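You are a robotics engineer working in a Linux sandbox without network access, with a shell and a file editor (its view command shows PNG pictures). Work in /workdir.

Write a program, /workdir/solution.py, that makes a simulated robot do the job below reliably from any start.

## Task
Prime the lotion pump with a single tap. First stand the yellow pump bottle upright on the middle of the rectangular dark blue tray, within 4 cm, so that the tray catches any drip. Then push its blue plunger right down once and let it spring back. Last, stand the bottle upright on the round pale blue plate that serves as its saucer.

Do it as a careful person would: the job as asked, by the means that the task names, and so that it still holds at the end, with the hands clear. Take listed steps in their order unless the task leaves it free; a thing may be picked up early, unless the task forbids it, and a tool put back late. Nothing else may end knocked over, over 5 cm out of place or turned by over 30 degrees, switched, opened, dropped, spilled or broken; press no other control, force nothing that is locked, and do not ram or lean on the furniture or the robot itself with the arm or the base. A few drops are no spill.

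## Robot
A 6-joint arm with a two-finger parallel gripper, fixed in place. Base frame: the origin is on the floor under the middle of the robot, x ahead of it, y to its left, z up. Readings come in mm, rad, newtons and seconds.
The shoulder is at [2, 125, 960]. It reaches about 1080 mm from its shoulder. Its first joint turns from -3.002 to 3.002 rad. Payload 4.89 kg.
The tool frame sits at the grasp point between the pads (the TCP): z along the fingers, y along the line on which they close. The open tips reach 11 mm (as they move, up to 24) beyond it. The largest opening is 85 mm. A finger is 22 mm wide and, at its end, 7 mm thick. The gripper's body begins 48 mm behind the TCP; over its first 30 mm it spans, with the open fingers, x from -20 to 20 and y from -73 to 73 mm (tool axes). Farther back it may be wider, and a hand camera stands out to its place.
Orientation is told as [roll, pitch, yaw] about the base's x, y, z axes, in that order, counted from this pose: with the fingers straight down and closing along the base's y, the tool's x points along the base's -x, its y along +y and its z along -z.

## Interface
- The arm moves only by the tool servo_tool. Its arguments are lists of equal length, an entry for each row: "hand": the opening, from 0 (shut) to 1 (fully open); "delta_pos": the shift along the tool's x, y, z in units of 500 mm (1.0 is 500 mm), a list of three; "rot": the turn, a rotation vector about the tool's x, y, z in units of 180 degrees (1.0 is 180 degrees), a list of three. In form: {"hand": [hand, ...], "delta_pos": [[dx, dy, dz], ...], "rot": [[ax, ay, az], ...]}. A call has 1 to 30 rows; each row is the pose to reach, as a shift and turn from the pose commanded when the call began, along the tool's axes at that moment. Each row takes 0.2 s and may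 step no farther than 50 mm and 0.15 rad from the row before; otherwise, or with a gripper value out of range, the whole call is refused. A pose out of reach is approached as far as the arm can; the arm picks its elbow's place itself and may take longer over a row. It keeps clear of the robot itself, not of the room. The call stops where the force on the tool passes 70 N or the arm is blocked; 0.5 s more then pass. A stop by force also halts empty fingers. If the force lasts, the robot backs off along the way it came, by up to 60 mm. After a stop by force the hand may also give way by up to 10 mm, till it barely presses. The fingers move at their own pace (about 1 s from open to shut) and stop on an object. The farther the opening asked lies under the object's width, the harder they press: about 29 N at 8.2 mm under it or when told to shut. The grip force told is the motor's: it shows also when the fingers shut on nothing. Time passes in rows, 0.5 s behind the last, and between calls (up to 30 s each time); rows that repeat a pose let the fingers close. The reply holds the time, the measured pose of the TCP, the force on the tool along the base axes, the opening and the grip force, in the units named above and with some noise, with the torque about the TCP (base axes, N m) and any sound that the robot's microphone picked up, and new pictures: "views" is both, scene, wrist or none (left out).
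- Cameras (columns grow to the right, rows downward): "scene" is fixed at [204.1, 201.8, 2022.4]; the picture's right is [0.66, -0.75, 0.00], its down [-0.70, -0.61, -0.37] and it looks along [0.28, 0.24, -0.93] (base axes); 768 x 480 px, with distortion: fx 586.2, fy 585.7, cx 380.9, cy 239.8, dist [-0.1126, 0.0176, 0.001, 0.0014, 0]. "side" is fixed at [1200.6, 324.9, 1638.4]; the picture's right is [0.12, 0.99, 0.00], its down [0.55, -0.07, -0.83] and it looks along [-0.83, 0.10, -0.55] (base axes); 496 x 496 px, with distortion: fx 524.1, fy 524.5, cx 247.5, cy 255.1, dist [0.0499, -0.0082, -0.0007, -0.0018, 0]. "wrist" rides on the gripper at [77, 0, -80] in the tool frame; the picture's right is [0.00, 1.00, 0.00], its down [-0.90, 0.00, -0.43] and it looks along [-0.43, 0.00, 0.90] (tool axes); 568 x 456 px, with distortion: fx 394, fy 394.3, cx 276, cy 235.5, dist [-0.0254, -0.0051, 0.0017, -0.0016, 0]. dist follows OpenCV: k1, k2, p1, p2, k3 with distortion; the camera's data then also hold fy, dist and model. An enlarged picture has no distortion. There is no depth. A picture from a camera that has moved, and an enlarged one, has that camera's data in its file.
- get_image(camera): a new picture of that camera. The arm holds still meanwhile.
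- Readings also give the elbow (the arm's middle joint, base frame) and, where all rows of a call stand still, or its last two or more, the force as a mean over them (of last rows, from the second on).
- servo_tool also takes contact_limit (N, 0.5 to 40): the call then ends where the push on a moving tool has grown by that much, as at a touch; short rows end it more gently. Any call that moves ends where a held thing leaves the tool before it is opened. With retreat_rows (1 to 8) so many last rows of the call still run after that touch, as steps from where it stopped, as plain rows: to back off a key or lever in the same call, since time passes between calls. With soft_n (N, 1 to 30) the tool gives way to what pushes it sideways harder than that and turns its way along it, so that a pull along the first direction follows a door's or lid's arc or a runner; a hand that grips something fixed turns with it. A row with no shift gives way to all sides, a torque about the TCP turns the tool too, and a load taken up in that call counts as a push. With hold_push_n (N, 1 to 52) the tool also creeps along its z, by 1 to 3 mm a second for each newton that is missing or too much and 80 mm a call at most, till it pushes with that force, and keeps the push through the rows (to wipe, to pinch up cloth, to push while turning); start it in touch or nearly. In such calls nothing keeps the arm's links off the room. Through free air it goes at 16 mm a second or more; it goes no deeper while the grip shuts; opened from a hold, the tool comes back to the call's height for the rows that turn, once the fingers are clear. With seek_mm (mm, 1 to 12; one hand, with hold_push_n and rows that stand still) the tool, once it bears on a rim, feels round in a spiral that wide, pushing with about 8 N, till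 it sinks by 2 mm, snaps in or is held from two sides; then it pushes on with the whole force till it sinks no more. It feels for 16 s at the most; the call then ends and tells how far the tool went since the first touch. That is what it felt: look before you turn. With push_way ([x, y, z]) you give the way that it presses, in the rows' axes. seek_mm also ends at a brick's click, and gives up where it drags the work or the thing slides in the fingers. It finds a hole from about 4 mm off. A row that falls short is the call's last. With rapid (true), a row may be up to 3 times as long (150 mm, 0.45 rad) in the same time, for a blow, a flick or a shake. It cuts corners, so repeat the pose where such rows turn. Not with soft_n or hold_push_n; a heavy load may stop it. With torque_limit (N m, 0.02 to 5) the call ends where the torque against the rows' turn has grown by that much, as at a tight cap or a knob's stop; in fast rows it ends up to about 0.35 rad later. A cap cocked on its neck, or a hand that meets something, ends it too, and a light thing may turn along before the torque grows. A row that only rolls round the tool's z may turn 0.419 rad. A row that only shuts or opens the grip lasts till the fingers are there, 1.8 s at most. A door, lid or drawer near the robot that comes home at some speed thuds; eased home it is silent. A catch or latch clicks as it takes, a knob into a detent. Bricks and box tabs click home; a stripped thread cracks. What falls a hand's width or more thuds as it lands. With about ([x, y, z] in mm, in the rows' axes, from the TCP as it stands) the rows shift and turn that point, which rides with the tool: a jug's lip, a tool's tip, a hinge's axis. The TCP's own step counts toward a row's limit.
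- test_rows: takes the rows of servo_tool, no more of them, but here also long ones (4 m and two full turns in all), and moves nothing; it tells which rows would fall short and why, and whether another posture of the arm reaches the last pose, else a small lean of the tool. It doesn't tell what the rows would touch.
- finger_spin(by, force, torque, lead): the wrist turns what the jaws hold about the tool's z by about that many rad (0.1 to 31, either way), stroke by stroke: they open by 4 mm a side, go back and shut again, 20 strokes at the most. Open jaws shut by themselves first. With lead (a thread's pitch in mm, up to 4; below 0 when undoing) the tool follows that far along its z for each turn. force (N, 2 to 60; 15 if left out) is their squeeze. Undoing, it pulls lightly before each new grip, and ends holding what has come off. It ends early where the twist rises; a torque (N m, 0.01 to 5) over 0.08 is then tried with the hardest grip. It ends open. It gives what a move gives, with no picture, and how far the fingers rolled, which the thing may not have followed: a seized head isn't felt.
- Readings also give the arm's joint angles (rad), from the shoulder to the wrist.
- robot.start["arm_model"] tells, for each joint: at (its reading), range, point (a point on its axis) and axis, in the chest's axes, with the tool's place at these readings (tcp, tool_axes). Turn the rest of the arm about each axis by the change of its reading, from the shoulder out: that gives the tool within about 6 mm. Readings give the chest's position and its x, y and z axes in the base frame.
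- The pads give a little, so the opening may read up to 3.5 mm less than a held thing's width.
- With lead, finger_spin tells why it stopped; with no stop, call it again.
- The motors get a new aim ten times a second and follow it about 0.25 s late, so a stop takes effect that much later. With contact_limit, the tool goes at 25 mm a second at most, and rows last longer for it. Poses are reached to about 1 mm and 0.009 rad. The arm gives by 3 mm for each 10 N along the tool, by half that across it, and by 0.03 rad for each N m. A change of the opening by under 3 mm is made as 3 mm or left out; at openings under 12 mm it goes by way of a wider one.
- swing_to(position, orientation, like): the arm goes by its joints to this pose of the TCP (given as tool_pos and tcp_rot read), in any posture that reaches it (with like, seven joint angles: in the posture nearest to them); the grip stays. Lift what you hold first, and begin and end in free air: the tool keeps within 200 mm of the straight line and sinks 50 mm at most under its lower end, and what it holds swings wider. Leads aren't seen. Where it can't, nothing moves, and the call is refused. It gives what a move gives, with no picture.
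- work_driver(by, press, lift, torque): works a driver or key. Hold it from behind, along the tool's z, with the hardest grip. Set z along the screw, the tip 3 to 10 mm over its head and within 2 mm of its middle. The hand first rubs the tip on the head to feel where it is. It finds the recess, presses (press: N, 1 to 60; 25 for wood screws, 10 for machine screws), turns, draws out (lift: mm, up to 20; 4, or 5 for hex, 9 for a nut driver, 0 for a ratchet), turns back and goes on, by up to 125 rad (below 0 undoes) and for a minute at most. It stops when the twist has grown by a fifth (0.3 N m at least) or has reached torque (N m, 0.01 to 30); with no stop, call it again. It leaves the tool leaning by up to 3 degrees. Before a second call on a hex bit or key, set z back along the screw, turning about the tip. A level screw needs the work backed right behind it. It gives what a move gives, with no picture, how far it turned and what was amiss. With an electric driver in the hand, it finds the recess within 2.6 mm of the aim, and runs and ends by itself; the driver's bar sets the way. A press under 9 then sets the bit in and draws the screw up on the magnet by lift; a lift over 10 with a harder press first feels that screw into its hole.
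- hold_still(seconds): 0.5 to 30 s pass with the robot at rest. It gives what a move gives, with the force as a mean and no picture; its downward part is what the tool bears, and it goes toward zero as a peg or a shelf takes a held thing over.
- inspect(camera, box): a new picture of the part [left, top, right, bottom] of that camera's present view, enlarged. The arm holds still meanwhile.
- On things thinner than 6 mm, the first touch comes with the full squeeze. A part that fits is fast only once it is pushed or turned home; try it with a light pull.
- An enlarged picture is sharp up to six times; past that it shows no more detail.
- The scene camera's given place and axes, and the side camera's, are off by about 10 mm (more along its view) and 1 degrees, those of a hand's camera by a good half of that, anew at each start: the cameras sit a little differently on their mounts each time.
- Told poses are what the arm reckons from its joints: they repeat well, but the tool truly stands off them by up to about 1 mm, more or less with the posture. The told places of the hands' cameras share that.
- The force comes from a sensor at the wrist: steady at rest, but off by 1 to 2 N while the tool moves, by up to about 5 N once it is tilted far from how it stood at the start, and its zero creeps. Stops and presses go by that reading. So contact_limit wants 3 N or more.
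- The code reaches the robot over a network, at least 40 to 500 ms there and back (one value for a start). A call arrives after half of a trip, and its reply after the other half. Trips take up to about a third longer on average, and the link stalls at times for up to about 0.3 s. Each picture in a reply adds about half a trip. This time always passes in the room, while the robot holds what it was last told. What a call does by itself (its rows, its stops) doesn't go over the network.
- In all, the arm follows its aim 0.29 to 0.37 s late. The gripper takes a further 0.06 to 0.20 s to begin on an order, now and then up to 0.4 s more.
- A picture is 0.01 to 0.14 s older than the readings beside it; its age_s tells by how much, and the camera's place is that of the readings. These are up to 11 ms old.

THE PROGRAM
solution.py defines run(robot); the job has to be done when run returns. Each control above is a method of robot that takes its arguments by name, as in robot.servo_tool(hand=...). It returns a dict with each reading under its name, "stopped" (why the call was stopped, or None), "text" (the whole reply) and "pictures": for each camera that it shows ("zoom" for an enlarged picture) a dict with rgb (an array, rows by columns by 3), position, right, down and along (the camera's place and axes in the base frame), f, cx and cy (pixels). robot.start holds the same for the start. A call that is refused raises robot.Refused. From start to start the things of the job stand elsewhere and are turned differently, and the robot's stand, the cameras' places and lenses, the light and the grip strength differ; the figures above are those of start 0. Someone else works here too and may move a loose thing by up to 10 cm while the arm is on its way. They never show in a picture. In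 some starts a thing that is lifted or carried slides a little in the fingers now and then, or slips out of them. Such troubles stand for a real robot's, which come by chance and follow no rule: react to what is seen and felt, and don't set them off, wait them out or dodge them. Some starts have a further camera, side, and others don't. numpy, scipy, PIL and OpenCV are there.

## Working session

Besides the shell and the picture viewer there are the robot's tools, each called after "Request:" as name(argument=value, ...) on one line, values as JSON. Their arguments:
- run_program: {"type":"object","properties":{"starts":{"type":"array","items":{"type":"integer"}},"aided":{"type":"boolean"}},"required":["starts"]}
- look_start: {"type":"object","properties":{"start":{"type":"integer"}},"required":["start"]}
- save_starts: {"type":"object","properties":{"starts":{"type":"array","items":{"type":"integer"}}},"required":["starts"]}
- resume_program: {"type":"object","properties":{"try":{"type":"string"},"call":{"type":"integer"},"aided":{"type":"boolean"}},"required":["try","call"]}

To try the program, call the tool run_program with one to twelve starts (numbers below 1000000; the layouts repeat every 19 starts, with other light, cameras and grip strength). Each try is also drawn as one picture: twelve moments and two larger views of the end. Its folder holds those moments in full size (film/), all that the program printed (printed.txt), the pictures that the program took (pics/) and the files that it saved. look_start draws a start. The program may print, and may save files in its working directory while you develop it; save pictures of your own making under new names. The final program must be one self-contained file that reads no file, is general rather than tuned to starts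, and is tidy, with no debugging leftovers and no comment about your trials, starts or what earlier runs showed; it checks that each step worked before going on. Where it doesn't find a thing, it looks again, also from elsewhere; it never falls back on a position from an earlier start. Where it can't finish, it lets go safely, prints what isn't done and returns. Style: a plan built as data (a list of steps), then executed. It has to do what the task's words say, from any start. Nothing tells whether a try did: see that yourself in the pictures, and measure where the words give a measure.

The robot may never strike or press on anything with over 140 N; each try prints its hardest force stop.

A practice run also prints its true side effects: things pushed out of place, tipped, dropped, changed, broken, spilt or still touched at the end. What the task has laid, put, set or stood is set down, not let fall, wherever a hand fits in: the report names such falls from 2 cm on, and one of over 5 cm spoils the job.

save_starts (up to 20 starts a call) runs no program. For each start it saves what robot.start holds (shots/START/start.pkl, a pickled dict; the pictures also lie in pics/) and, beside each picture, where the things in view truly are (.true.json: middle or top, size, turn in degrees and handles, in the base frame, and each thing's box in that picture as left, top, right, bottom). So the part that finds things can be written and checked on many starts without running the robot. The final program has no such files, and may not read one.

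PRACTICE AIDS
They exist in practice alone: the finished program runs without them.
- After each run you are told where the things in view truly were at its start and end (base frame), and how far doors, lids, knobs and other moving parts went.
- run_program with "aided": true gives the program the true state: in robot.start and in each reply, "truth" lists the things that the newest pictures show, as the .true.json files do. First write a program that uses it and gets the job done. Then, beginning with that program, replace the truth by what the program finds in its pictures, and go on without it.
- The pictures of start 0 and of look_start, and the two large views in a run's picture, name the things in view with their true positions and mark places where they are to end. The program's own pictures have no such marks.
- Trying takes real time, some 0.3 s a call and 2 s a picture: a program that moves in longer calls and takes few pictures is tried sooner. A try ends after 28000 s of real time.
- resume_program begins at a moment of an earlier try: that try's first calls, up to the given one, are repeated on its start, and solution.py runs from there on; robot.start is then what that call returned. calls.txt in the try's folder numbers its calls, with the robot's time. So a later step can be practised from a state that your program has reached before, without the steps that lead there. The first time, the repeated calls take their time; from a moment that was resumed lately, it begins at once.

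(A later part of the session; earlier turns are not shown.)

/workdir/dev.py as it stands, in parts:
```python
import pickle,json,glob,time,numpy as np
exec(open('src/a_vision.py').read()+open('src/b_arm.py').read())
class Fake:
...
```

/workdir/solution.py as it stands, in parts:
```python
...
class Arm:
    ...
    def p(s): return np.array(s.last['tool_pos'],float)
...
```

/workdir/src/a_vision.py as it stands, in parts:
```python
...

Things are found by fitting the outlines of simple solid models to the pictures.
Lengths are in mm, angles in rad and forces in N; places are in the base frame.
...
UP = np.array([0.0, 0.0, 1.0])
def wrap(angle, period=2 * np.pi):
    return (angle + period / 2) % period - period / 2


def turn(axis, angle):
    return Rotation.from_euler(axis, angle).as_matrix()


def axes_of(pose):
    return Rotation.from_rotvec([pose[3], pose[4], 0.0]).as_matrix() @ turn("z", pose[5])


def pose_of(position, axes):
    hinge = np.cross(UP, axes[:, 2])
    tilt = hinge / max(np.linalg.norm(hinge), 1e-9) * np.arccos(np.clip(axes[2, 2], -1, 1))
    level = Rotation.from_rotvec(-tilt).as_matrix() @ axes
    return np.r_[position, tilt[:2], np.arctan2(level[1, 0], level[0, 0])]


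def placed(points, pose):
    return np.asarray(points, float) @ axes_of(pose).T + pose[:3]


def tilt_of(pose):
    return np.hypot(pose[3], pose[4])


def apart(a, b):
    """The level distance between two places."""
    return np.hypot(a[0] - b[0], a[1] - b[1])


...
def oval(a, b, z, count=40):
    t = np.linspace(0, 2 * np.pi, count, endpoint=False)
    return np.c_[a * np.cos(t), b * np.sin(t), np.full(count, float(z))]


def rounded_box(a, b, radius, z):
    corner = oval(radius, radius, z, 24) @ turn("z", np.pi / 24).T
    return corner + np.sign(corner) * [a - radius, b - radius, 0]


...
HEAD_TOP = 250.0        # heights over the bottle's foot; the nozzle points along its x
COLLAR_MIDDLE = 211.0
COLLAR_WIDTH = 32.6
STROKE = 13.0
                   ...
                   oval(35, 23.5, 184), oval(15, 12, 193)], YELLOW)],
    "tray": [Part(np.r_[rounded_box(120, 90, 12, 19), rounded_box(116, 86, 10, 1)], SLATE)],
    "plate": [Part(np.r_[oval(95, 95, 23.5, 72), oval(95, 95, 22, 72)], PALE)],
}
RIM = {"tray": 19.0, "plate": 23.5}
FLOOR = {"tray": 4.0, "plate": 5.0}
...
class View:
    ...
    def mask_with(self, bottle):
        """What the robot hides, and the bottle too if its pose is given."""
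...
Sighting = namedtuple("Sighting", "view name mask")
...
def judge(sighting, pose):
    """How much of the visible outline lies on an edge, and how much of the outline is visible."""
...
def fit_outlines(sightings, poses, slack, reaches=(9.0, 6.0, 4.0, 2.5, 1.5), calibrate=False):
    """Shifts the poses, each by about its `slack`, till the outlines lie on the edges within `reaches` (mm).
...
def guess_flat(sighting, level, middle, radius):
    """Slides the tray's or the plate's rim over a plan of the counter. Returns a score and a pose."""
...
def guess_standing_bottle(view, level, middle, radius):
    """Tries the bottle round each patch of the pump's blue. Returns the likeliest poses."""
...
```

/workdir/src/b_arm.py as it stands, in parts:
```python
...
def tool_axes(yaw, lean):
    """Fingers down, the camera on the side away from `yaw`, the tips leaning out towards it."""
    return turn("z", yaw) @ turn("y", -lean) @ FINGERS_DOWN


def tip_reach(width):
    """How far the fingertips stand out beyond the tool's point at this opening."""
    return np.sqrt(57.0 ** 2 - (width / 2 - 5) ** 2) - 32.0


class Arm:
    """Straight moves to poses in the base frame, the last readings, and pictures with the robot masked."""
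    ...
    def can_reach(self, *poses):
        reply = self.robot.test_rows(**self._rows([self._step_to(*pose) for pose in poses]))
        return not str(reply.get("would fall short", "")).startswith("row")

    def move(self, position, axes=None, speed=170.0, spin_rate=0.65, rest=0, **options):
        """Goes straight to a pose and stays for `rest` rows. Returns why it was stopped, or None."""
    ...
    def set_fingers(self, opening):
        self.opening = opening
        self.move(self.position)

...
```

View /workdir/v/a.png

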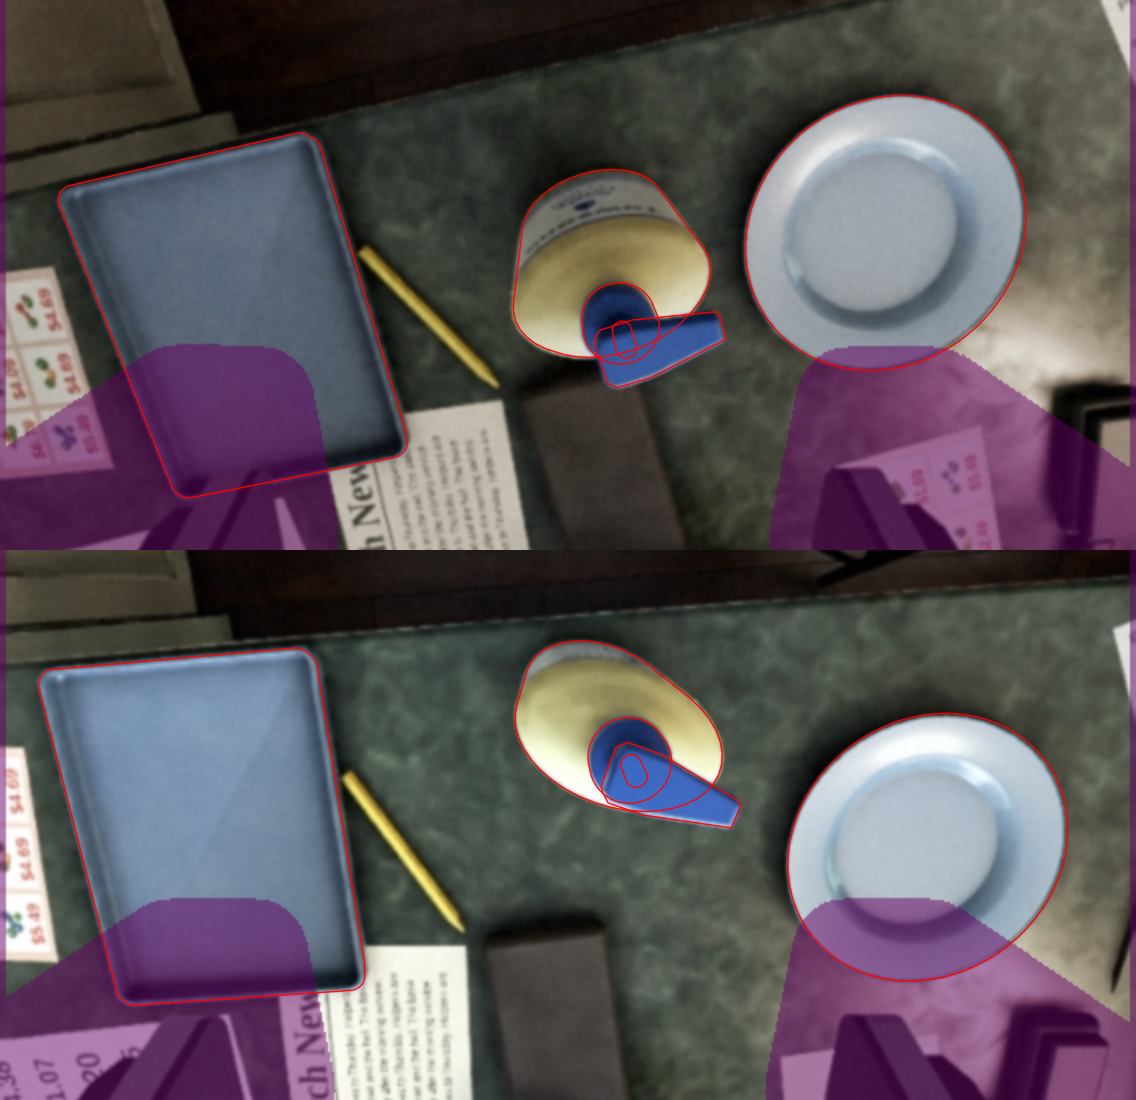

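```bash
cd /workdir; python3 - <<'E'
s=open('src/a_vision.py').read()
s=s.replace("rounded_box(120, 90, 12, 19), rounded_box(116, 86, 10, 1)","rounded_box(120.5, 91, 12, 19.5), rounded_box(117, 87, 10, 1)")
s=s.replace("oval(95, 95, 23.5, 72), oval(95, 95, 22, 72)","oval(94.4, 94.4, 20.5, 72), oval(94.4, 94.4, 19, 72)")
s=s.replace('RIM = {"tray": 19.0, "plate": 23.5}','RIM = {"tray": 19.5, "plate": 20.5}')
open('src/a_vision.py','w').write(s)
E
cat > src/c_job.py <<'E'


# ---------------------------------------------------------------- the job

NAMES = ("bottle", "tray", "plate")
OPEN = 0.8              # the fingers' opening round the collar
TIP_HEIGHT = 200.5      # the fingertips' height over the bottle's foot in the grip
ABOVE = 75.0            # this far over the grip the fingers clear the pump's head
LIFT = 43.0             # the carried foot's height over the counter: it clears the rims even after a slide
LEANS = (0.26, 0.4, 0.55)   # a leaning tool reaches farther than an upright one
WANDER = 140.0          # how far from its last place a thing is sought first
TOLERANCE = {"tray": 20.0, "plate": 14.0}
HARDEST_TAP = 58.0
GIVE = 0.3              # the arm's give along the tool, mm/N


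class Failure(Exception):
    """A step can't be finished."""


class Slipped(Exception):
    """The collar has left the fingers."""


class Job:
    def __init__(self, robot):
        self.robot = robot
        self.arm = Arm(robot)
        self.pose = {}
        self.level = self.arm.chest[2]
        self.calibrated = False
        self.held = None        # the bottle's foot and axes in the tool's frame

    # ------------------------------------------------------------ seeing

    def slack(self, name):
        height = 15.0 if not self.calibrated else 6.0 if name == "bottle" else 1.0
        return np.array([30.0, 30.0, height, 0.0, 0.0, 0.0 if name == "plate" else 0.4])

    def search(self, view, name, middle, radius, bottle=None, last=None):
        """The best fit of a thing within `radius` of a place, or None if the picture doesn't show it."""
        sighting = Sighting(view, name, view.mask_with(bottle))
        if name == "bottle":
            guesses = guess_standing_bottle(view, self.level + 2, middle, radius)
        else:
            score, guess = guess_flat(sighting, self.level, middle, radius)
            guesses = [guess] if score > 0.25 else []
        if last is not None:
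            guesses.append(last)
        fits = [judge(sighting, fit_outlines([sighting], {name: guess}, {name: self.slack(name)})[name])
                for guess in guesses]
        least = 0.2 if radius <= WANDER else 0.45
        fits = [fit for fit in fits if fit.support > 0.72 and fit.share > least]
        return max(fits, key=lambda fit: fit.support + 0.2 * fit.share, default=None)

    def sight(self, view, name, radius=WANDER):
        """Looks for a thing round its last place and notes where it is. Tells whether it was seen."""
        last = self.pose.get(name)
        middle, radius = (self.arm.position, 700.0) if last is None else (last, radius)
        fit = self.search(view, name, middle, radius, None if name == "bottle" else self.pose.get("bottle"), last)
        if fit is not None:
            self.pose[name] = fit.pose
        return fit is not None

    def look(self, target, distance, swing=0.0, lean=-0.15):
        """A wrist picture of a place, from as near to `distance` as the arm reaches."""
        arm = self.arm
        clear = self.level + HEAD_TOP + 55
        if arm.position[2] < clear - 25:
            arm.rise(clear - 20 - arm.position[2], speed=100)
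        for more in np.arange(0, 0.6, 0.1):
            axes = tool_axes(arm.bearing(target) + swing, lean + more)
            position = target - axes @ (arm.camera + distance * arm.gaze)
            position[2] = max(position[2], clear)
            if arm.can_reach((position, axes)):
                break
        if arm.move(position, axes, rest=1):
            raise Failure("the arm was stopped on its way to a viewpoint")
        return arm.view("wrist")

    def room_views(self):
        return [self.arm.view(camera) for camera in ("scene", "side") if camera in self.robot.start["pictures"]]

    def rough_places(self, views, names):
        """Where the fixed cameras see these things: near enough to aim the wrist camera."""
        places = {}
        for view in views:
            for name in names:
                fit = None if name in places else self.search(view, name, self.arm.chest, 1100.0)
                if fit is not None:
                    places[name] = fit.pose
        return places

    def gauge_level(self, view):
        """The counter's height, from how large the plate or the tray looks."""
        for name in ("plate", "tray"):
            sighting = Sighting(view, name, view.hidden)
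            score, guess = max((guess_flat(sighting, self.arm.chest[2] + rise, self.arm.chest, 1100.0)
                                for rise in np.arange(-250, 101, 50)), key=lambda trial: trial[0])
            if score > 0.45:
                pose = fit_outlines([sighting], {name: guess}, {name: self.slack(name) * [1, 1, 3, 1, 1, 1]})[name]
                if judge(sighting, pose).support > 0.8:
                    self.level = pose[2]
                    return True
        return False

    def viewpoints(self, name):
        """Where to look for a thing: its last place, where the fixed cameras see it, then all round."""
        if name in self.pose:
            yield self.pose[name][:3], 0.0
            yield self.pose[name][:3], 0.8
        for place in self.rough_places(self.room_views(), [name]).values():
            yield place[:3], -0.5
        for bearing in (0.7, 0.0, 1.4, -0.7, -1.4):
            yield np.r_[self.arm.chest[:2] + 650 * np.array([np.cos(bearing), np.sin(bearing)]), self.level], 0.0

    def find(self, name):
        """Goes looking for a thing with an empty hand."""
        for place, swing in self.viewpoints(name):
            if self.sight(self.look(np.r_[place[:2], self.level + 60], 470.0, swing), name, 700.0):
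                return
        raise Failure(f"the {name} is nowhere to be seen")

    def survey(self):
        """Finds the three things, and the wrist camera's true mount from several views of them."""
        start = self.robot.start["pictures"]
        views = [self.arm.view(camera, start[camera]) for camera in ("scene", "side") if camera in start]
        if not any(self.gauge_level(view) for view in views):
            self.arm.move(self.arm.chest + [-50, 380, 380], tool_axes(np.pi / 2, 0), rest=1)
            views = self.room_views()
            if not any(self.gauge_level(view) for view in views):
                raise Failure("neither the plate nor the tray is to be seen")
        self.pose = self.rough_places(views, NAMES)
        for name in NAMES:
            if name not in self.pose:
                self.find(name)
        for _ in range(3):
            if self.calibrate():
                return
        raise Failure("the wrist pictures don't agree on where the things are")

    def calibrate(self):
        middle = (self.pose["tray"][:3] + self.pose["plate"][:3]) / 2
        sightings = []
        for swing, lean in ((None, -0.15), (-1.25, 0.3), (0.0, -0.2), (1.25, 0.3)):
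            if swing is None:
                view = self.look(middle, 520.0, 0.0, lean)
            else:
                view = self.look(self.pose["bottle"][:3] + 215 * UP, 225.0, swing, lean)
            if not self.sight(view, "bottle"):
                self.find("bottle")
                return False
            sightings.append(Sighting(view, "bottle", view.hidden))
            sightings += [Sighting(view, name, view.mask_with(self.pose["bottle"]))
                          for name in ("tray", "plate") if self.sight(view, name)]
        seen = {sighting.name: np.r_[self.pose[sighting.name][:2], self.level, self.pose[sighting.name][3:]]
                for sighting in sightings}
        fitted = fit_outlines(sightings, seen, {name: self.slack(name) for name in seen},
                              (22.0, 15.0, 10.0, 6.0, 4.0, 2.5, 1.5, 1.5), calibrate=True)
        if any(judge(sighting, fitted[sighting.name]).support < 0.6 for sighting in sightings):
            self.arm.mount[:] = 0
            return False
        self.level, self.calibrated = fitted["bottle"][2], True
        self.pose.update(fitted)
        for name in NAMES:
            if name not in fitted:
                self.pose[name][2] = self.level
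                self.find(name)
        return True

    def stands_on(self, name):
        """Whether the bottle, as last seen, stands upright on the middle of the tray or the plate."""
        bottle = self.pose["bottle"]
        return (apart(bottle, self.pose[name]) < TOLERANCE[name] and tilt_of(bottle) < 0.05
                and abs(bottle[2] - self.level - FLOOR[name]) < 6)

    def check(self, name):
        """Looks afresh at the bottle and the tray or the plate, and tells whether it stands there."""
        view = self.arm.view("wrist")
        for thing in ("bottle", name):
            if not self.sight(view, thing):
                self.find(thing)
        return self.stands_on(name)

    # ------------------------------------------------------------ holding the bottle

    def grip_pose(self, heading, lean):
        """The tool's pose with the collar between the pads."""
        bottle = self.pose["bottle"]
        axes = axes_of(bottle) @ tool_axes(heading - bottle[5], lean)
        beyond = (COLLAR_MIDDLE - TIP_HEIGHT) / np.cos(lean) - tip_reach(COLLAR_WIDTH)
        return placed(COLLAR_MIDDLE * UP, bottle) + beyond * axes[:, 2], axes

    def choose_grip(self, name):
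        """A heading with the nozzle between the fingers, and the least lean that reaches the goal too."""
        arm, bottle, goal = self.arm, self.pose["bottle"], self.pose[name]
        heading = arm.bearing(bottle) + wrap(bottle[5] - arm.bearing(bottle), np.pi)
        for lean in LEANS:
            position, axes = self.grip_pose(heading, lean)
            over_goal = np.r_[goal[:2], position[2] + ABOVE], tool_axes(arm.bearing(goal), lean)
            if arm.can_reach((position + ABOVE * UP, axes), over_goal):
                return heading, lean
        return heading, LEANS[0]

    def pick_up(self, name):
        """Takes the bottle by its collar, looking again above it and before the fingers shut."""
        arm = self.arm
        arm.opening = OPEN
        for _ in range(6):
            heading, lean = self.choose_grip(name)
            position, axes = self.grip_pose(heading, lean)
            if arm.move(position + ABOVE * UP, axes, rest=1):
                raise Failure("the arm was stopped on its way to the bottle")
            if not self.sight(arm.view("wrist"), "bottle"):
                self.find("bottle")
                continue
            heading += wrap(self.pose["bottle"][5] - heading, np.pi)
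            position, axes = self.grip_pose(heading, lean)
            if apart(position, arm.position) > 10 or Rotation.from_matrix(axes.T @ arm.axes).magnitude() > 0.15:
                continue
            arm.move(position + 55 * UP, axes, speed=80)
            if not arm.move(position, axes, speed=40, contact_limit=4) and self.close_on_collar(heading, lean):
                return
            arm.set_fingers(OPEN)
            arm.rise(position[2] + ABOVE - arm.position[2], speed=80)
        raise Failure("the fingers couldn't get round the bottle's collar")

    def close_on_collar(self, heading, lean):
        arm = self.arm
        if not self.sight(arm.view("wrist"), "bottle"):
            return False
        position, axes = self.grip_pose(heading, lean)
        if np.linalg.norm(position - arm.position) > 8 or arm.move(position, axes, speed=15, contact_limit=4):
            return False
        arm.set_fingers(0.0)
        if abs(arm.width - COLLAR_WIDTH) > 3.5:
            return False
        self.note_hold(self.pose["bottle"])
        return True

    def note_hold(self, pose):
        self.pose["bottle"] = pose
        self.held = (pose[:3] - self.arm.position) @ self.arm.axes, self.arm.axes.T @ axes_of(pose)

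    def follow_hold(self, stopped=None):
        """Moves the bottle's noted pose along with the tool, after making sure that it is still held."""
        if self.arm.width < COLLAR_WIDTH - 4 or "left the tool" in (stopped or ""):
            raise Slipped
        foot, axes = self.held
        self.pose["bottle"] = pose_of(self.arm.position + self.arm.axes @ foot, self.arm.axes @ axes)

    def sight_hold(self, view):
        """Sees how far the bottle has slid in the fingers."""
        sighting = Sighting(view, "bottle", view.hidden)
        slack = {"bottle": np.array([2.0, 2.0, 6.0, 0.008, 0.008, 0.08])}
        guesses = [self.pose["bottle"] - [0, 0, slide, 0, 0, 0] for slide in (0, 6, 12)]
        best = max((judge(sighting, fit_outlines([sighting], {"bottle": guess}, slack, (5.0, 3.0, 2.0, 1.2))["bottle"])
                    for guess in guesses), key=lambda fit: fit.support)
        if best.support > 0.6:
            self.note_hold(best.pose)

    def carry(self, place, heading=None, speed=80.0):
        """Brings the held bottle's foot, upright, to a place; the tool turns to `heading` if that is given."""
        arm = self.arm
        swing = 0.0 if heading is None else wrap(heading - np.arctan2(-arm.axes[1, 0], -arm.axes[0, 0]))
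        foot, axes = self.held
        tool = turn("z", self.pose["bottle"][5] + swing) @ axes.T
        stopped = arm.move(place - tool @ foot, tool, speed=speed, spin_rate=0.45, rest=2)
        self.follow_hold(stopped)
        if stopped:
            raise Failure("the carried bottle ran into something")

    def heading_at(self, name):
        """Outwards from the robot; at the tray, with the nozzle as near its long axis as that allows."""
        goal = self.pose[name]
        outwards = self.arm.bearing(goal)
        return outwards + (np.clip(wrap(goal[5] - outwards, np.pi), -0.35, 0.35) if name == "tray" else 0.0)

    def bring_over(self, name):
        """Carries the bottle over the tray or the plate, following that if it has been moved."""
        height = self.level + LIFT
        self.carry(np.r_[self.pose["bottle"][:2], height], speed=50.0)
        detours = [(-70.0, 0.0), (-40.0, 110.0), (-40.0, -110.0)]
        offset = np.zeros(3)
        for _ in range(7):
            self.carry(np.r_[self.pose[name][:2], height] + offset, self.heading_at(name))
            view = self.arm.view("wrist")
            self.sight_hold(view)
            if self.sight(view, name):
                offset = np.zeros(3)
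                if apart(self.pose["bottle"], self.pose[name]) < 10:
                    self.carry(np.r_[self.pose[name][:2], self.pose["bottle"][2]], speed=30.0)
                    if apart(self.pose["bottle"], self.pose[name]) < 4:
                        return
            elif detours:
                offset = turn("z", self.arm.bearing(self.pose[name])) @ np.r_[detours.pop(0), 0]
            else:
                break
        raise Failure(f"the bottle couldn't be brought over the {name}")

    def lower(self, lowest):
        """Lowers the held bottle till something bears it, its foot no lower than `lowest`."""
        arm = self.arm
        self.follow_hold(arm.rise(0, rest=2))
        hanging = arm.push
        for _ in range(5):
            self.follow_hold(arm.rise(lowest - self.pose["bottle"][2], speed=25, contact_limit=4))
            self.follow_hold(arm.rise(-1.0, rest=3))
            if arm.push > hanging + 2.5:
                return True
        return False

    def release(self):
        self.arm.set_fingers(OPEN)
        self.held = None
        self.arm.rise(ABOVE, speed=90, rest=1)

    def set_down(self, name):
        floor = self.level + FLOOR[name]
        for _ in range(3):
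            self.bring_over(name)
            if self.lower(floor - 6):
                self.sight_hold(self.arm.view("wrist"))
                if self.pose["bottle"][2] < floor + 6:
                    self.release()
                    return
        raise Failure(f"the bottle doesn't come to rest on the {name}")

    def recover(self):
        """After a slip: lets the bottle settle, and finds it again."""
        self.release()
        self.pose["bottle"][2:5] = self.level + 2, 0, 0
        if not self.sight(self.arm.view("wrist"), "bottle"):
            self.find("bottle")

    # ------------------------------------------------------------ the steps

    def stand_on(self, name):
        for _ in range(6):
            try:
                self.pick_up(name)
                self.set_down(name)
                if self.check(name):
                    return
            except Slipped:
                print("The bottle slipped out of the fingers; taking it again.")
                self.recover()
        raise Failure(f"the bottle doesn't stay on the {name}")

    def tap_pose(self, height):
        """The shut fingertips this far over the plunger, the tool as upright as the arm's reach allows."""
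        arm, bottle = self.arm, self.pose["bottle"]
        heading = arm.bearing(bottle) + wrap(bottle[5] - arm.bearing(bottle), np.pi)
        for lean in (0.0,) + LEANS:
            axes = tool_axes(heading, lean)
            lowest_edge = axes @ [9.0 if lean else 0.0, 0, tip_reach(0)]
            position = placed(HEAD_TOP * UP, bottle) - lowest_edge
            if arm.can_reach((position + 35 * UP, axes)):
                break
        return position + height * UP, axes

    def poise_over_plunger(self):
        """Brings the shut fingers just over the plunger of the bottle, which must still be on the tray."""
        arm = self.arm
        for _ in range(4):
            arm.opening = OPEN
            arm.move(*self.tap_pose(35.0), rest=1)
            before = self.pose["bottle"]
            if not self.check("tray"):
                self.stand_on("tray")
            elif apart(before, self.pose["bottle"]) < 8 and apart(arm.position, before) < 25:
                arm.set_fingers(0.0)
                arm.move(*self.tap_pose(7.0), speed=60, rest=2)
                return
        raise Failure("the fingers couldn't be brought over the plunger")

    def tap(self):
        """One stroke of the plunger, down to where the force climbs faster than its spring explains."""
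        arm = self.arm
        self.poise_over_plunger()
        free, top = arm.push, arm.position[2] - 7.0
        if not arm.rise(-13.0, speed=20, contact_limit=3):
            raise Failure("the fingers didn't meet the plunger")
        touch = height, force = arm.position[2], arm.push - free
        depth, rate, bottomed = STROKE + 2.0, None, False
        while not bottomed and force < HARDEST_TAP - 8 and touch[0] - height < STROKE + 5:
            stopped = arm.rise(-depth, speed=45)
            sunk, grown = height - arm.position[2], arm.push - free - force
            height, force = height - sunk, force + grown
            if rate is None:
                rate = grown / max(sunk, 1.0)
            else:
                bottomed = grown > rate * sunk + 3.5 and touch[0] - height > STROKE - 4
            depth = max(STROKE - (touch[0] - height), 0) * (1 + rate * GIVE) + 2.5
            if stopped:
                break
        arm.rise(top + 35 - arm.position[2], speed=100, rest=1)
        if not bottomed:
            raise Failure("the plunger wasn't felt to reach its stop")
        arm.set_fingers(OPEN)
        self.check("tray")

    def withdraw(self):
        """Takes the hand away, and sets the bottle right if it has left the plate meanwhile."""
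        for _ in range(3):
            self.look(self.pose["bottle"][:3] + 120 * UP, 360.0, 0.0, 0.15)
            if self.check("plate"):
                return
            self.stand_on("plate")
        raise Failure("the bottle doesn't stay on the plate")

    def let_go(self):
        """Sets down what is held and lifts the hand clear."""
        try:
            if self.held is not None:
                self.lower(self.level - 4)
        except Slipped:
            pass
        self.arm.set_fingers(OPEN)
        self.arm.rise(max(self.level + HEAD_TOP + 60 - self.arm.position[2], 0.0), speed=90)


PLAN = [
    ("find the bottle, the tray and the plate", Job.survey, ()),
    ("stand the bottle on the middle of the tray", Job.stand_on, ("tray",)),
    ("push the plunger right down once and let it spring back", Job.tap, ()),
    ("stand the bottle on the plate", Job.stand_on, ("plate",)),
    ("take the hand clear", Job.withdraw, ()),
]


def run(robot):
    job = Job(robot)
    for index, (text, step, arguments) in enumerate(PLAN):
        try:
            step(job, *arguments)
        except (Failure, robot.Refused) as trouble:
            job.let_go()
            print(f"Stopped: {trouble}. Not done: " + "; ".join(later[0] for later in PLAN[index:]) + ".")
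            return
    print("Done: the pump is primed and the bottle stands on the plate.")
E
cat > src/z_debug.py <<'E'


# ---------------------------------------------------------------- DEV ONLY
import pickle, functools, time
_log = open("log.txt", "w")
_calls = []
def L(*a):
    print(*[np.round(x, 3).tolist() if isinstance(x, (np.ndarray, float)) else x for x in a], file=_log, flush=True)
def _p(p): return f"[{p[0]:.1f} {p[1]:.1f} {p[2]:.1f} t{np.degrees(tilt_of(p)):.1f} y{np.degrees(wrap(p[5])):.0f}]"
class Spy:
    def __init__(s, r): s.r = r; s.start = r.start; s.Refused = r.Refused; _calls.append(("start", {}, r.start))
    def __getattr__(s, k):
        def call(**kw):
            r = getattr(s.r, k)(**kw); _calls.append((k, kw, r))
            if k == "test_rows":
                if "row" in r["text"][:25]: L("   #%d" % (len(_calls) - 1), r["text"][:90])
                return r
            L("   #%d" % (len(_calls) - 1), k[:5], r["time_s"], r["tool_pos"], "Fz", r.get("mean force", r["wrist_force"])[2], "w", r["gripper_width"], (r["stopped"] or "")[:50], r.get("sound", ""))
            for t in r.get("truth", []) if r["pictures"] else []:
                if t["name"] == "lotion pump bottle": L("      TRUE bottle", t["centre"][:2], t["foot_top_z"][0], "yaw", wrap(t["yaw"] + 180, 360), "tilt", t["tilt"])
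            return r
        return call
def _trace(name):
    f = getattr(Job, name)
    @functools.wraps(f)
    def g(self, *a, **k):
        if name not in ("search", "sight_hold", "gauge_level"): L(">", name, *[x for x in a if isinstance(x, str)])
        t = time.process_time(); r = f(self, *a, **k)
        if name == "search": L("      see", a[1], r and f"{_p(r.pose)} sup {r.support:.2f} sh {r.share:.2f}", f"{time.process_time()-t:.1f}s")
        if name == "sight_hold": L("      hold", _p(self.pose["bottle"]), "foot in tool", np.round(self.held[0], 1))
        if name in ("calibrate", "gauge_level"): L("  =", name, r, "level", float(self.level), np.round(self.arm.mount, 1), *[n + _p(p) for n, p in self.pose.items()])
        return r
    setattr(Job, name, g)
for _n in "search sight_hold calibrate gauge_level find pick_up close_on_collar bring_over lower release recover poise_over_plunger check let_go".split(): _trace(_n)
_run = run
def run(robot):
    try: _run(Spy(robot))
    finally: pickle.dump(_calls, open("calls.pkl", "wb"))
E
cat > build.sh <<'E'
#!/bin/sh
cd /workdir; cat src/a_vision.py src/b_arm.py src/c_job.py > solution.py
for f in "$@"; do cat src/$f.py >> solution.py; done
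python3 -m py_compile solution.py
E
chmod +x build.sh; ./build.sh z_debug
```

```text
(no output)
```

Request:
run_program(starts=[17], aided=true)

```text
start 17: the program crashed; ended at 6 s after 3 calls; force stops 0; side effects: none; picture: runs/006_start17/film.png
truly, at the start (base frame, mm): lotion pump bottle middle [452.0, 499.0, 1021.0], turned 77.0 degrees; plastic tray inside top [703.0, 351.0, 914.0], turned -135.0 degrees; lotion pump bottle pump middle [449.0, 489.0, 1153.0], slid to -0.0 (shut 0.0, open 13.0); side plate middle [389.0, 700.0, 922.0], turned -135.0 degrees
truly, at the end (base frame, mm): lotion pump bottle middle [452.0, 499.0, 1021.0], turned 77.0 degrees; plastic tray inside top [703.0, 351.0, 914.0], turned -135.0 degrees; lotion pump bottle pump middle [449.0, 489.0, 1153.0], slid to -0.0 (shut 0.0, open 13.0); side plate middle [389.0, 700.0, 922.0], turned -135.0 degrees; ballpoint pen middle [631.0, 460.0, 914.0], turned -16.0 degrees
truly, parts that move: lotion pump bottle pump slides from 0 (shut) to 13 (open) mm: -0 at the start, -0 to -0 on the way, -0 at the end
Traceback (most recent call last):
  File "solution.py", line 926, in run
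    try: _run(Spy(robot))
         ~~~~^^^^^^^^^^^^
  File "solution.py", line 884, in run
    step(job, *arguments)
    ~~~~^^^^^^^^^^^^^^^^^
  File "solution.py", line 586, in survey
    if self.calibrate():
       ~~~~~~~~~~~~~~^^
  File "solution.py", line 917, in g
    t = time.process_time(); r = f(self, *a, **k)
                                 ~^^^^^^^^^^^^^^^
  File "solution.py", line 595, in calibrate
    view = self.look(middle, 520.0, 0.0, lean)
  File "solution.py", line 527, in look
    return arm.view("wrist")
           ~~~~~~~~^^^^^^^^^
  File "solution.py", line 432, in view
    self.reading = self.robot.get_image(camera=camera)
                   ~~~~~~~~~~~~~~~~~~~~^^^^^^^^^^^^^^^
  File "solution.py", line 907, in call
    L("   #%d" % (len(_calls) - 1), k[:5], r["time_s"], r["tool_pos"], "Fz", r.get("mean force", r["wrist_force"])[2], "w", r["gripper_width"], (r["stopped"] or "")[:50], r.get("sound", ""))
                                           ~^^^^^^^^^^
KeyError: 'time_s'
```

```bash
cd /workdir; ls; cat build.sh; wc -l src/*; cat src/a_vision.py
```

```text
__pycache__
base.py
build.sh
dev.py
mont.py
pics
runs
shapefit.py
shots
solution.py
src
start0
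summ.py
t_scene.py
t_shape2.py
v
#!/bin/sh
cd /workdir; cat src/a_vision.py src/b_arm.py src/c_job.py > solution.py
for f in "$@"; do cat src/$f.py >> solution.py; done
python3 -m py_compile solution.py
  332 src/a_vision.py
  116 src/b_arm.py
  441 src/c_job.py
   38 src/z_debug.py
  927 total
"""Prime a lotion pump: bottle onto the tray, one tap on the plunger, bottle onto the plate.

Things are found by fitting the outlines of simple solid models to the pictures.
Lengths are in mm, angles in rad and forces in N; places are in the base frame.
A thing's pose is [x, y, z of the middle of its foot, tilt about x, tilt about y, yaw].
"""
from collections import namedtuple

import cv2
import numpy as np
from scipy.ndimage import map_coordinates
from scipy.spatial.transform import Rotation

UP = np.array([0.0, 0.0, 1.0])


def wrap(angle, period=2 * np.pi):
    return (angle + period / 2) % period - period / 2


def turn(axis, angle):
    return Rotation.from_euler(axis, angle).as_matrix()


def axes_of(pose):
    return Rotation.from_rotvec([pose[3], pose[4], 0.0]).as_matrix() @ turn("z", pose[5])


def pose_of(position, axes):
    hinge = np.cross(UP, axes[:, 2])
    tilt = hinge / max(np.linalg.norm(hinge), 1e-9) * np.arccos(np.clip(axes[2, 2], -1, 1))
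    level = Rotation.from_rotvec(-tilt).as_matrix() @ axes
    return np.r_[position, tilt[:2], np.arctan2(level[1, 0], level[0, 0])]


def placed(points, pose):
    return np.asarray(points, float) @ axes_of(pose).T + pose[:3]


def tilt_of(pose):
    return np.hypot(pose[3], pose[4])


def apart(a, b):
    """The level distance between two places."""
    return np.hypot(a[0] - b[0], a[1] - b[1])


# ---------------------------------------------------------------- the things' shapes

def oval(a, b, z, count=40):
    t = np.linspace(0, 2 * np.pi, count, endpoint=False)
    return np.c_[a * np.cos(t), b * np.sin(t), np.full(count, float(z))]


def rounded_box(a, b, radius, z):
    corner = oval(radius, radius, z, 24) @ turn("z", np.pi / 24).T
    return corner + np.sign(corner) * [a - radius, b - radius, 0]


def mirrored(points):
    return np.r_[points, np.multiply(points, [1, -1, 1])]


# A part is convex. Its colour is a mix of red, green and blue that falls off across its outline.
Part = namedtuple("Part", "points colour")
BLUE, YELLOW, PALE, SLATE = (-0.75, -0.75, 1.0), (0.6, 0.6, -1.0), (0.0, 0.0, 0.6), (-1.4, 0.0, 1.4)

HEAD_TOP = 250.0        # heights over the bottle's foot; the nozzle points along its x
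COLLAR_MIDDLE = 211.0
COLLAR_WIDTH = 32.6
STROKE = 13.0
SHAPES = {
    "bottle": [
        Part(mirrored([(-9.8, 7.6, 250), (-7.8, 9.6, 250), (6, 9.6, 250), (37, 3.6, 250),
                       (-11, 7.8, 248.8), (-7.8, 10.8, 248.8), (6, 10.8, 248.8), (38, 4.6, 248.8),
                       (-11, 7.8, 239.5), (-7.8, 10.8, 239.5), (6, 10.8, 239.5), (38, 4.6, 242)]), BLUE),
        Part(np.r_[oval(4.1, 4.1, 219, 12), oval(4.1, 4.1, 240, 12)], BLUE),
        Part(np.r_[oval(16.3, 16.3, 203.7), oval(16.3, 16.3, 217.2), oval(14.3, 14.3, 218.8),
                   oval(8, 8, 222, 12)], BLUE),
        Part(np.r_[oval(46, 29.7, 0), oval(49.8, 32.3, 7), oval(49.8, 32.3, 164), oval(44, 28.5, 176),
                   oval(35, 23.5, 184), oval(15, 12, 193)], YELLOW)],
    "tray": [Part(np.r_[rounded_box(120.5, 91, 12, 19.5), rounded_box(117, 87, 10, 1)], SLATE)],
    "plate": [Part(np.r_[oval(94.4, 94.4, 20.5, 72), oval(94.4, 94.4, 19, 72)], PALE)],
}
RIM = {"tray": 19.5, "plate": 20.5}
FLOOR = {"tray": 4.0, "plate": 5.0}


# ---------------------------------------------------------------- pictures

class View:
    """A picture with its camera. `mount` corrects the camera's told place: mrad and mm, in its own axes."""

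    def __init__(self, picture, mount):
        self.rgb = cv2.GaussianBlur(picture["rgb"].astype(np.float32), (0, 0), 0.7)
        self.origin = np.array(picture["position"], float)
        self.axes = np.array([picture[key] for key in ("right", "down", "along")], float)
        self.focal = np.array([picture["f"], picture.get("fy", picture["f"])], float)
        self.centre = np.array([picture["cx"], picture["cy"]], float)
        self.lens = np.array(picture.get("dist", np.zeros(5)), float)
        self.mount = mount
        self.hidden = np.zeros(self.rgb.shape[:2], np.uint8)
        self.hidden[:3] = self.hidden[-3:] = self.hidden[:, :3] = self.hidden[:, -3:] = 1

    def project(self, points, mount=None):
        mount = self.mount if mount is None else mount
        axes = Rotation.from_rotvec(mount[:3] / 1000).as_matrix() @ self.axes
        local = (points - self.origin) @ axes.T + mount[3:]
        depth = np.maximum(local[..., 2], 1.0)
        x, y = local[..., 0] / depth, local[..., 1] / depth
        k1, k2, p1, p2, k3 = self.lens
        r2 = np.minimum(x * x + y * y, 1.5)
        gain = 1 + r2 * (k1 + r2 * (k2 + r2 * k3))
        xs, ys = np.clip(x, -1.2, 1.2), np.clip(y, -1.2, 1.2)
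        u = x * gain + 2 * p1 * xs * ys + p2 * (r2 + 2 * xs * xs)
        v = y * gain + 2 * p2 * xs * ys + p1 * (r2 + 2 * ys * ys)
        return np.clip(np.stack([u, v], -1) * self.focal + self.centre, -5000, 5000)

    def at_height(self, pixel, z):
        """The place at height z that a pixel shows, or None if its ray doesn't go down to there."""
        flat = ((np.array(pixel, float) - self.centre) / self.focal).reshape(1, 1, 2)
        ray = np.r_[cv2.undistortPoints(flat, np.eye(3), self.lens).ravel(), 1.0]
        axes = Rotation.from_rotvec(self.mount[:3] / 1000).as_matrix() @ self.axes
        origin, ray = self.origin - self.mount[3:] @ axes, ray @ axes
        if ray[2] > -0.15 or origin[2] <= z:
            return None
        return origin + ray * (z - origin[2]) / ray[2]

    def scale(self, place):
        """Pixels to the mm at a place."""
        return self.focal[0] / max(np.linalg.norm(place - self.origin), 40.0)

    def cover(self, mask, points, margin):
        """Marks the outline of a convex solid in a mask, widened by some pixels."""
        hull = cv2.convexHull(np.round(self.project(points)).astype(np.int32))
        cv2.fillConvexPoly(mask, hull, 1)
        cv2.polylines(mask, [hull], True, 1, 2 * int(margin) + 1)

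    def mask_with(self, bottle):
        """What the robot hides, and the bottle too if its pose is given."""
        mask = self.hidden.copy()
        if bottle is not None:
            for part in SHAPES["bottle"]:
                self.cover(mask, placed(part.points, bottle), 4)
        return mask


def sample(image, pixels, outside):
    columns, rows = np.round(pixels[..., 0]).astype(int), np.round(pixels[..., 1]).astype(int)
    height, width = image.shape
    inside = (columns >= 0) & (columns < width) & (rows >= 0) & (rows < height)
    return np.where(inside, image[rows.clip(0, height - 1), columns.clip(0, width - 1)], outside)


# ---------------------------------------------------------------- fitting outlines

# Points of a model's outline, with the edges that a picture shows next to them.
Edges = namedtuple("Edges", "points pixels normals found offsets part share")
Sighting = namedtuple("Sighting", "view name mask")
Fit = namedtuple("Fit", "pose support share")
MOUNT_SLACK = np.array([9.0, 9.0, 9.0, 5.0, 5.0, 5.0])


def find_edges(sighting, pose, reach):
    """Walks round the thing's outline and looks for its edge up to `reach` pixels to either side."""
    view, parts = sighting.view, SHAPES[sighting.name]
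    steps = np.arange(-reach - 1.5, reach + 1.51, 0.5)
    columns, total = [], 0
    for index, part in enumerate(parts):
        flat = view.project(placed(part.points, pose))
        first = cv2.convexHull(flat.astype(np.float32), returnPoints=False).ravel()
        second = np.roll(first, -1)
        lengths = np.maximum(np.linalg.norm(flat[second] - flat[first], axis=1), 1e-6)
        along = np.r_[0, np.cumsum(lengths)]
        stations = np.linspace(0, along[-1], int(np.clip(along[-1] / 2, 4, 110)), endpoint=False)
        side = np.searchsorted(along, stations, "right") - 1
        blend = ((stations - along[side]) / lengths[side])[:, None]
        a, b = first[side], second[side]
        pixels = flat[a] * (1 - blend) + flat[b] * blend
        normals = ((flat[b] - flat[a]) / lengths[side, None])[:, ::-1] * [1, -1]
        own = np.zeros_like(sighting.mask)
        for other in parts:
            if other is not part and other.colour == BLUE:
                view.cover(own, placed(other.points, pose), 1)
        bare = sample(own, pixels, 0) == 0
        seen = bare & (sample(sighting.mask, pixels, 1) == 0)
        total += bare.sum()
        points = (part.points[a] * (1 - blend) + part.points[b] * blend)[seen]
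        pixels, normals = pixels[seen], normals[seen]
        lines = pixels[:, None] + steps[None, :, None] * normals[:, None]
        shade = view.rgb @ np.float32(part.colour)
        profile = map_coordinates(shade, [lines[..., 1], lines[..., 0]], order=1, mode="nearest")
        drop, places = profile[:, :-4] - profile[:, 4:], steps[2:-2]
        best = np.argmax((drop * np.exp(-0.5 * (places / reach) ** 2))[:, 1:-1], axis=1) + 1
        before, peak, after = (drop[np.arange(len(best)), best + k] for k in (-1, 0, 1))
        bend = np.minimum(before - 2 * peak + after, -1e-6)
        offsets = places[best] + 0.5 * np.clip(0.5 * (before - after) / bend, -1, 1)
        columns.append((points, pixels + offsets[:, None] * normals, normals, peak > 7, offsets,
                        np.full(len(best), index)))
    joined = [np.concatenate(column) for column in zip(*columns)]
    return Edges(*joined, len(joined[0]) / max(total, 1))


def scale_at(sighting, pose):
    return sighting.view.scale(placed(SHAPES[sighting.name][0].points.mean(axis=0), pose))


def judge(sighting, pose):
    """How much of the visible outline lies on an edge, and how much of the outline is visible."""
    scale = scale_at(sighting, pose)
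    edges = find_edges(sighting, pose, 4.0 + 2.0 * scale)
    if len(edges.points) < 15:
        return Fit(pose, 0.0, 0.0)
    return Fit(pose, np.mean(edges.found & (np.abs(edges.offsets) < 1.2 + 0.7 * scale)), edges.share)


def fit_outlines(sightings, poses, slack, reaches=(9.0, 6.0, 4.0, 2.5, 1.5), calibrate=False):
    """Shifts the poses, each by about its `slack`, till the outlines lie on the edges within `reaches` (mm).

    To calibrate, the camera's mount is fitted too, in place, and all things stand on one level.
    """
    names, mount = list(poses), sightings[0].view.mount
    values = np.concatenate([mount] + [poses[name] for name in names])
    prior = np.r_[np.zeros(6), values[6:]]
    spread = np.concatenate([MOUNT_SLACK if calibrate else np.zeros(6)] + [slack[name] for name in names])
    free = np.flatnonzero(spread)

    def poses_in(vector):
        return dict(zip(names, vector[6:].reshape(-1, 6)))

    for reach in reaches:
        matches, softness, noise = [], [], []
        for sighting in sightings:
            pose = poses_in(values)[sighting.name]
            scale = scale_at(sighting, pose)
            pixels = max(2.0, reach * scale + 1)
            edges = find_edges(sighting, pose, pixels)
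            matches.append((sighting, edges))
            softness += [pixels / 3] * edges.found.sum()
            noise += [2 * np.hypot(0.7, 0.6 * scale)] * edges.found.sum()

        def misfit(vector):
            gaps = []
            for sighting, edges in matches:
                points = placed(edges.points, poses_in(vector)[sighting.name])
                across = (sighting.view.project(points, vector[:6]) - edges.pixels) * edges.normals
                gaps.append(across.sum(axis=1)[edges.found])
            levels = np.diff(vector[8::6]) * calibrate
            return np.concatenate(gaps + [(vector - prior)[free] / spread[free], levels])

        base = misfit(values)
        slopes = np.array([misfit(values + 1e-3 * row) - base for row in np.diag(spread)[free]]).T / 1e-3
        step, weights, count = np.zeros(len(free)), np.ones(len(base)), len(noise)
        for _ in range(8):
            gaps = (base + slopes @ step)[:count]
            weights[:count] = 1 / (np.array(noise) * np.sqrt(1 + (gaps / np.array(softness)) ** 2))
            step = np.linalg.lstsq(slopes * weights[:, None], -base * weights, rcond=None)[0]
        values[free] += step * spread[free]
        mount[:] = values[:6]
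    return poses_in(values)


# ---------------------------------------------------------------- first guesses

def guess_flat(sighting, level, middle, radius):
    """Slides the tray's or the plate's rim over a plan of the counter. Returns a score and a pose."""
    view, name, cell = sighting.view, sighting.name, 4.0
    ticks = np.arange(-radius - 160, radius + 160, cell)
    east, north = np.meshgrid(middle[0] + ticks, middle[1] + ticks)
    pixels = view.project(np.dstack([east, north, np.full_like(east, level + RIM[name])])).astype(np.float32)
    logs = np.log(cv2.GaussianBlur(view.rgb, (0, 0), 1.2 * view.scale(np.r_[middle[:2], level])) + 15)
    shade = logs[..., 2] - logs[..., 0] if name == "tray" else 0.4 * logs[..., 2]
    plan = cv2.remap(shade, pixels, None, cv2.INTER_LINEAR, borderMode=cv2.BORDER_REPLICATE)
    seen = cv2.erode((sample(sighting.mask, pixels, 1) == 0).astype(np.float32), np.ones((3, 3)))
    plan = cv2.GaussianBlur(plan, (0, 0), 1.0)
    slopes = [cv2.Sobel(plan, cv2.CV_32F, dx, 1 - dx) / 8 for dx in (1, 0)]
    slopes = [slope * seen / np.sqrt(slopes[0] ** 2 + slopes[1] ** 2 + 0.03 ** 2) for slope in slopes]
    outside = np.hypot(east - middle[0], north - middle[1]) > radius
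    best = (0.0, None)
    for yaw in np.arange(0, np.pi, np.pi / 30) if name == "tray" else [0.0]:
        stencil = np.zeros((81, 81), np.uint8)
        rim = (SHAPES[name][0].points @ turn("z", yaw).T)[:, :2] / cell + 40
        cv2.fillConvexPoly(stencil, cv2.convexHull(np.round(rim * 16).astype(np.int32)), 255, cv2.LINE_AA, 4)
        kernels = [cv2.Sobel(stencil, cv2.CV_32F, dx, 1 - dx) for dx in (1, 0)]
        weight = np.hypot(*kernels)
        match = sum(cv2.filter2D(slope, -1, kernel, borderType=cv2.BORDER_CONSTANT)
                    for slope, kernel in zip(slopes, kernels))
        visible = cv2.filter2D(seen, -1, weight, borderType=cv2.BORDER_CONSTANT)
        score = np.where(outside, 0, match / (np.maximum(visible, 0) + 0.25 * weight.sum()))
        spot = np.unravel_index(np.argmax(score), score.shape)
        if score[spot] > best[0]:
            best = (score[spot], np.array([east[spot], north[spot], level, 0, 0, yaw]))
    return best


def colour_maps(view):
    """How much each pixel looks like the pump's blue and like the bottle's yellow, from 0 to 1."""
    red, green, blue = view.rgb.transpose(2, 0, 1)
    pump = np.clip(((blue - 0.75 * (red + green)) / (blue + 25) - 0.1) / 0.16, 0, 1)
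    cream = np.minimum(red, green)
    tint = np.clip(((cream - blue) / (cream + 25) - 0.08) / 0.12, 0, 1)
    body = np.maximum(tint * (green > 0.8 * red) * np.clip(cream / 40 - 1, 0, 1), 0.6 * (cream > 240))
    return pump, body


def guess_standing_bottle(view, level, middle, radius):
    """Tries the bottle round each patch of the pump's blue. Returns the likeliest poses."""
    pump, body = colour_maps(view)
    marks = [
        (pump, 1.0, np.r_[mirrored([(-8, 7, 248), (0, 8, 248), (8, 7, 248), (18, 5, 248), (27, 3, 248),
                                    (34, 2, 248)]), oval(13, 13, 212, 8)]),
        (pump, -0.7, mirrored([(44, 3, 246), (34, 12, 246), (22, 15, 246), (-24, 4, 246), (-32, 0, 246)])),
        (body, 1.0, np.r_[oval(44, 28, 168, 16), oval(36, 23, 180, 8)])]
    ticks = np.arange(-27, 28, 3.0)
    shifts = np.array([(x, y, 0.0) for x in ticks for y in ticks])
    _, _, stats, centres = cv2.connectedComponentsWithStats(((pump > 0.7) & (view.hidden == 0)).astype(np.uint8))
    guesses = []
    for area, centre in zip(stats[1:, cv2.CC_STAT_AREA], centres[1:]):
        spot = view.at_height(centre, level + 232)
        if spot is None or apart(spot, middle) > radius or not 120 < area / view.scale(spot) ** 2 < 4000:
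            continue
        feet = np.r_[spot[:2], level] + shifts
        trials = []
        for yaw in np.arange(0, 2 * np.pi, np.pi / 12):
            score = sum(weight * sample(image, view.project(feet[:, None] + points @ turn("z", yaw).T), 0).mean(1)
                        for image, weight, points in marks)
            trials.append((score.max(), np.r_[feet[score.argmax()], 0, 0, yaw]))
        trials.sort(key=lambda trial: -trial[0])
        guesses += [trials[0], next(t for t in trials if abs(wrap(t[1][5] - trials[0][1][5])) > 1.0)]
    guesses.sort(key=lambda guess: -guess[0])
    return [pose for score, pose in guesses[:3] if score > 0.8]
```

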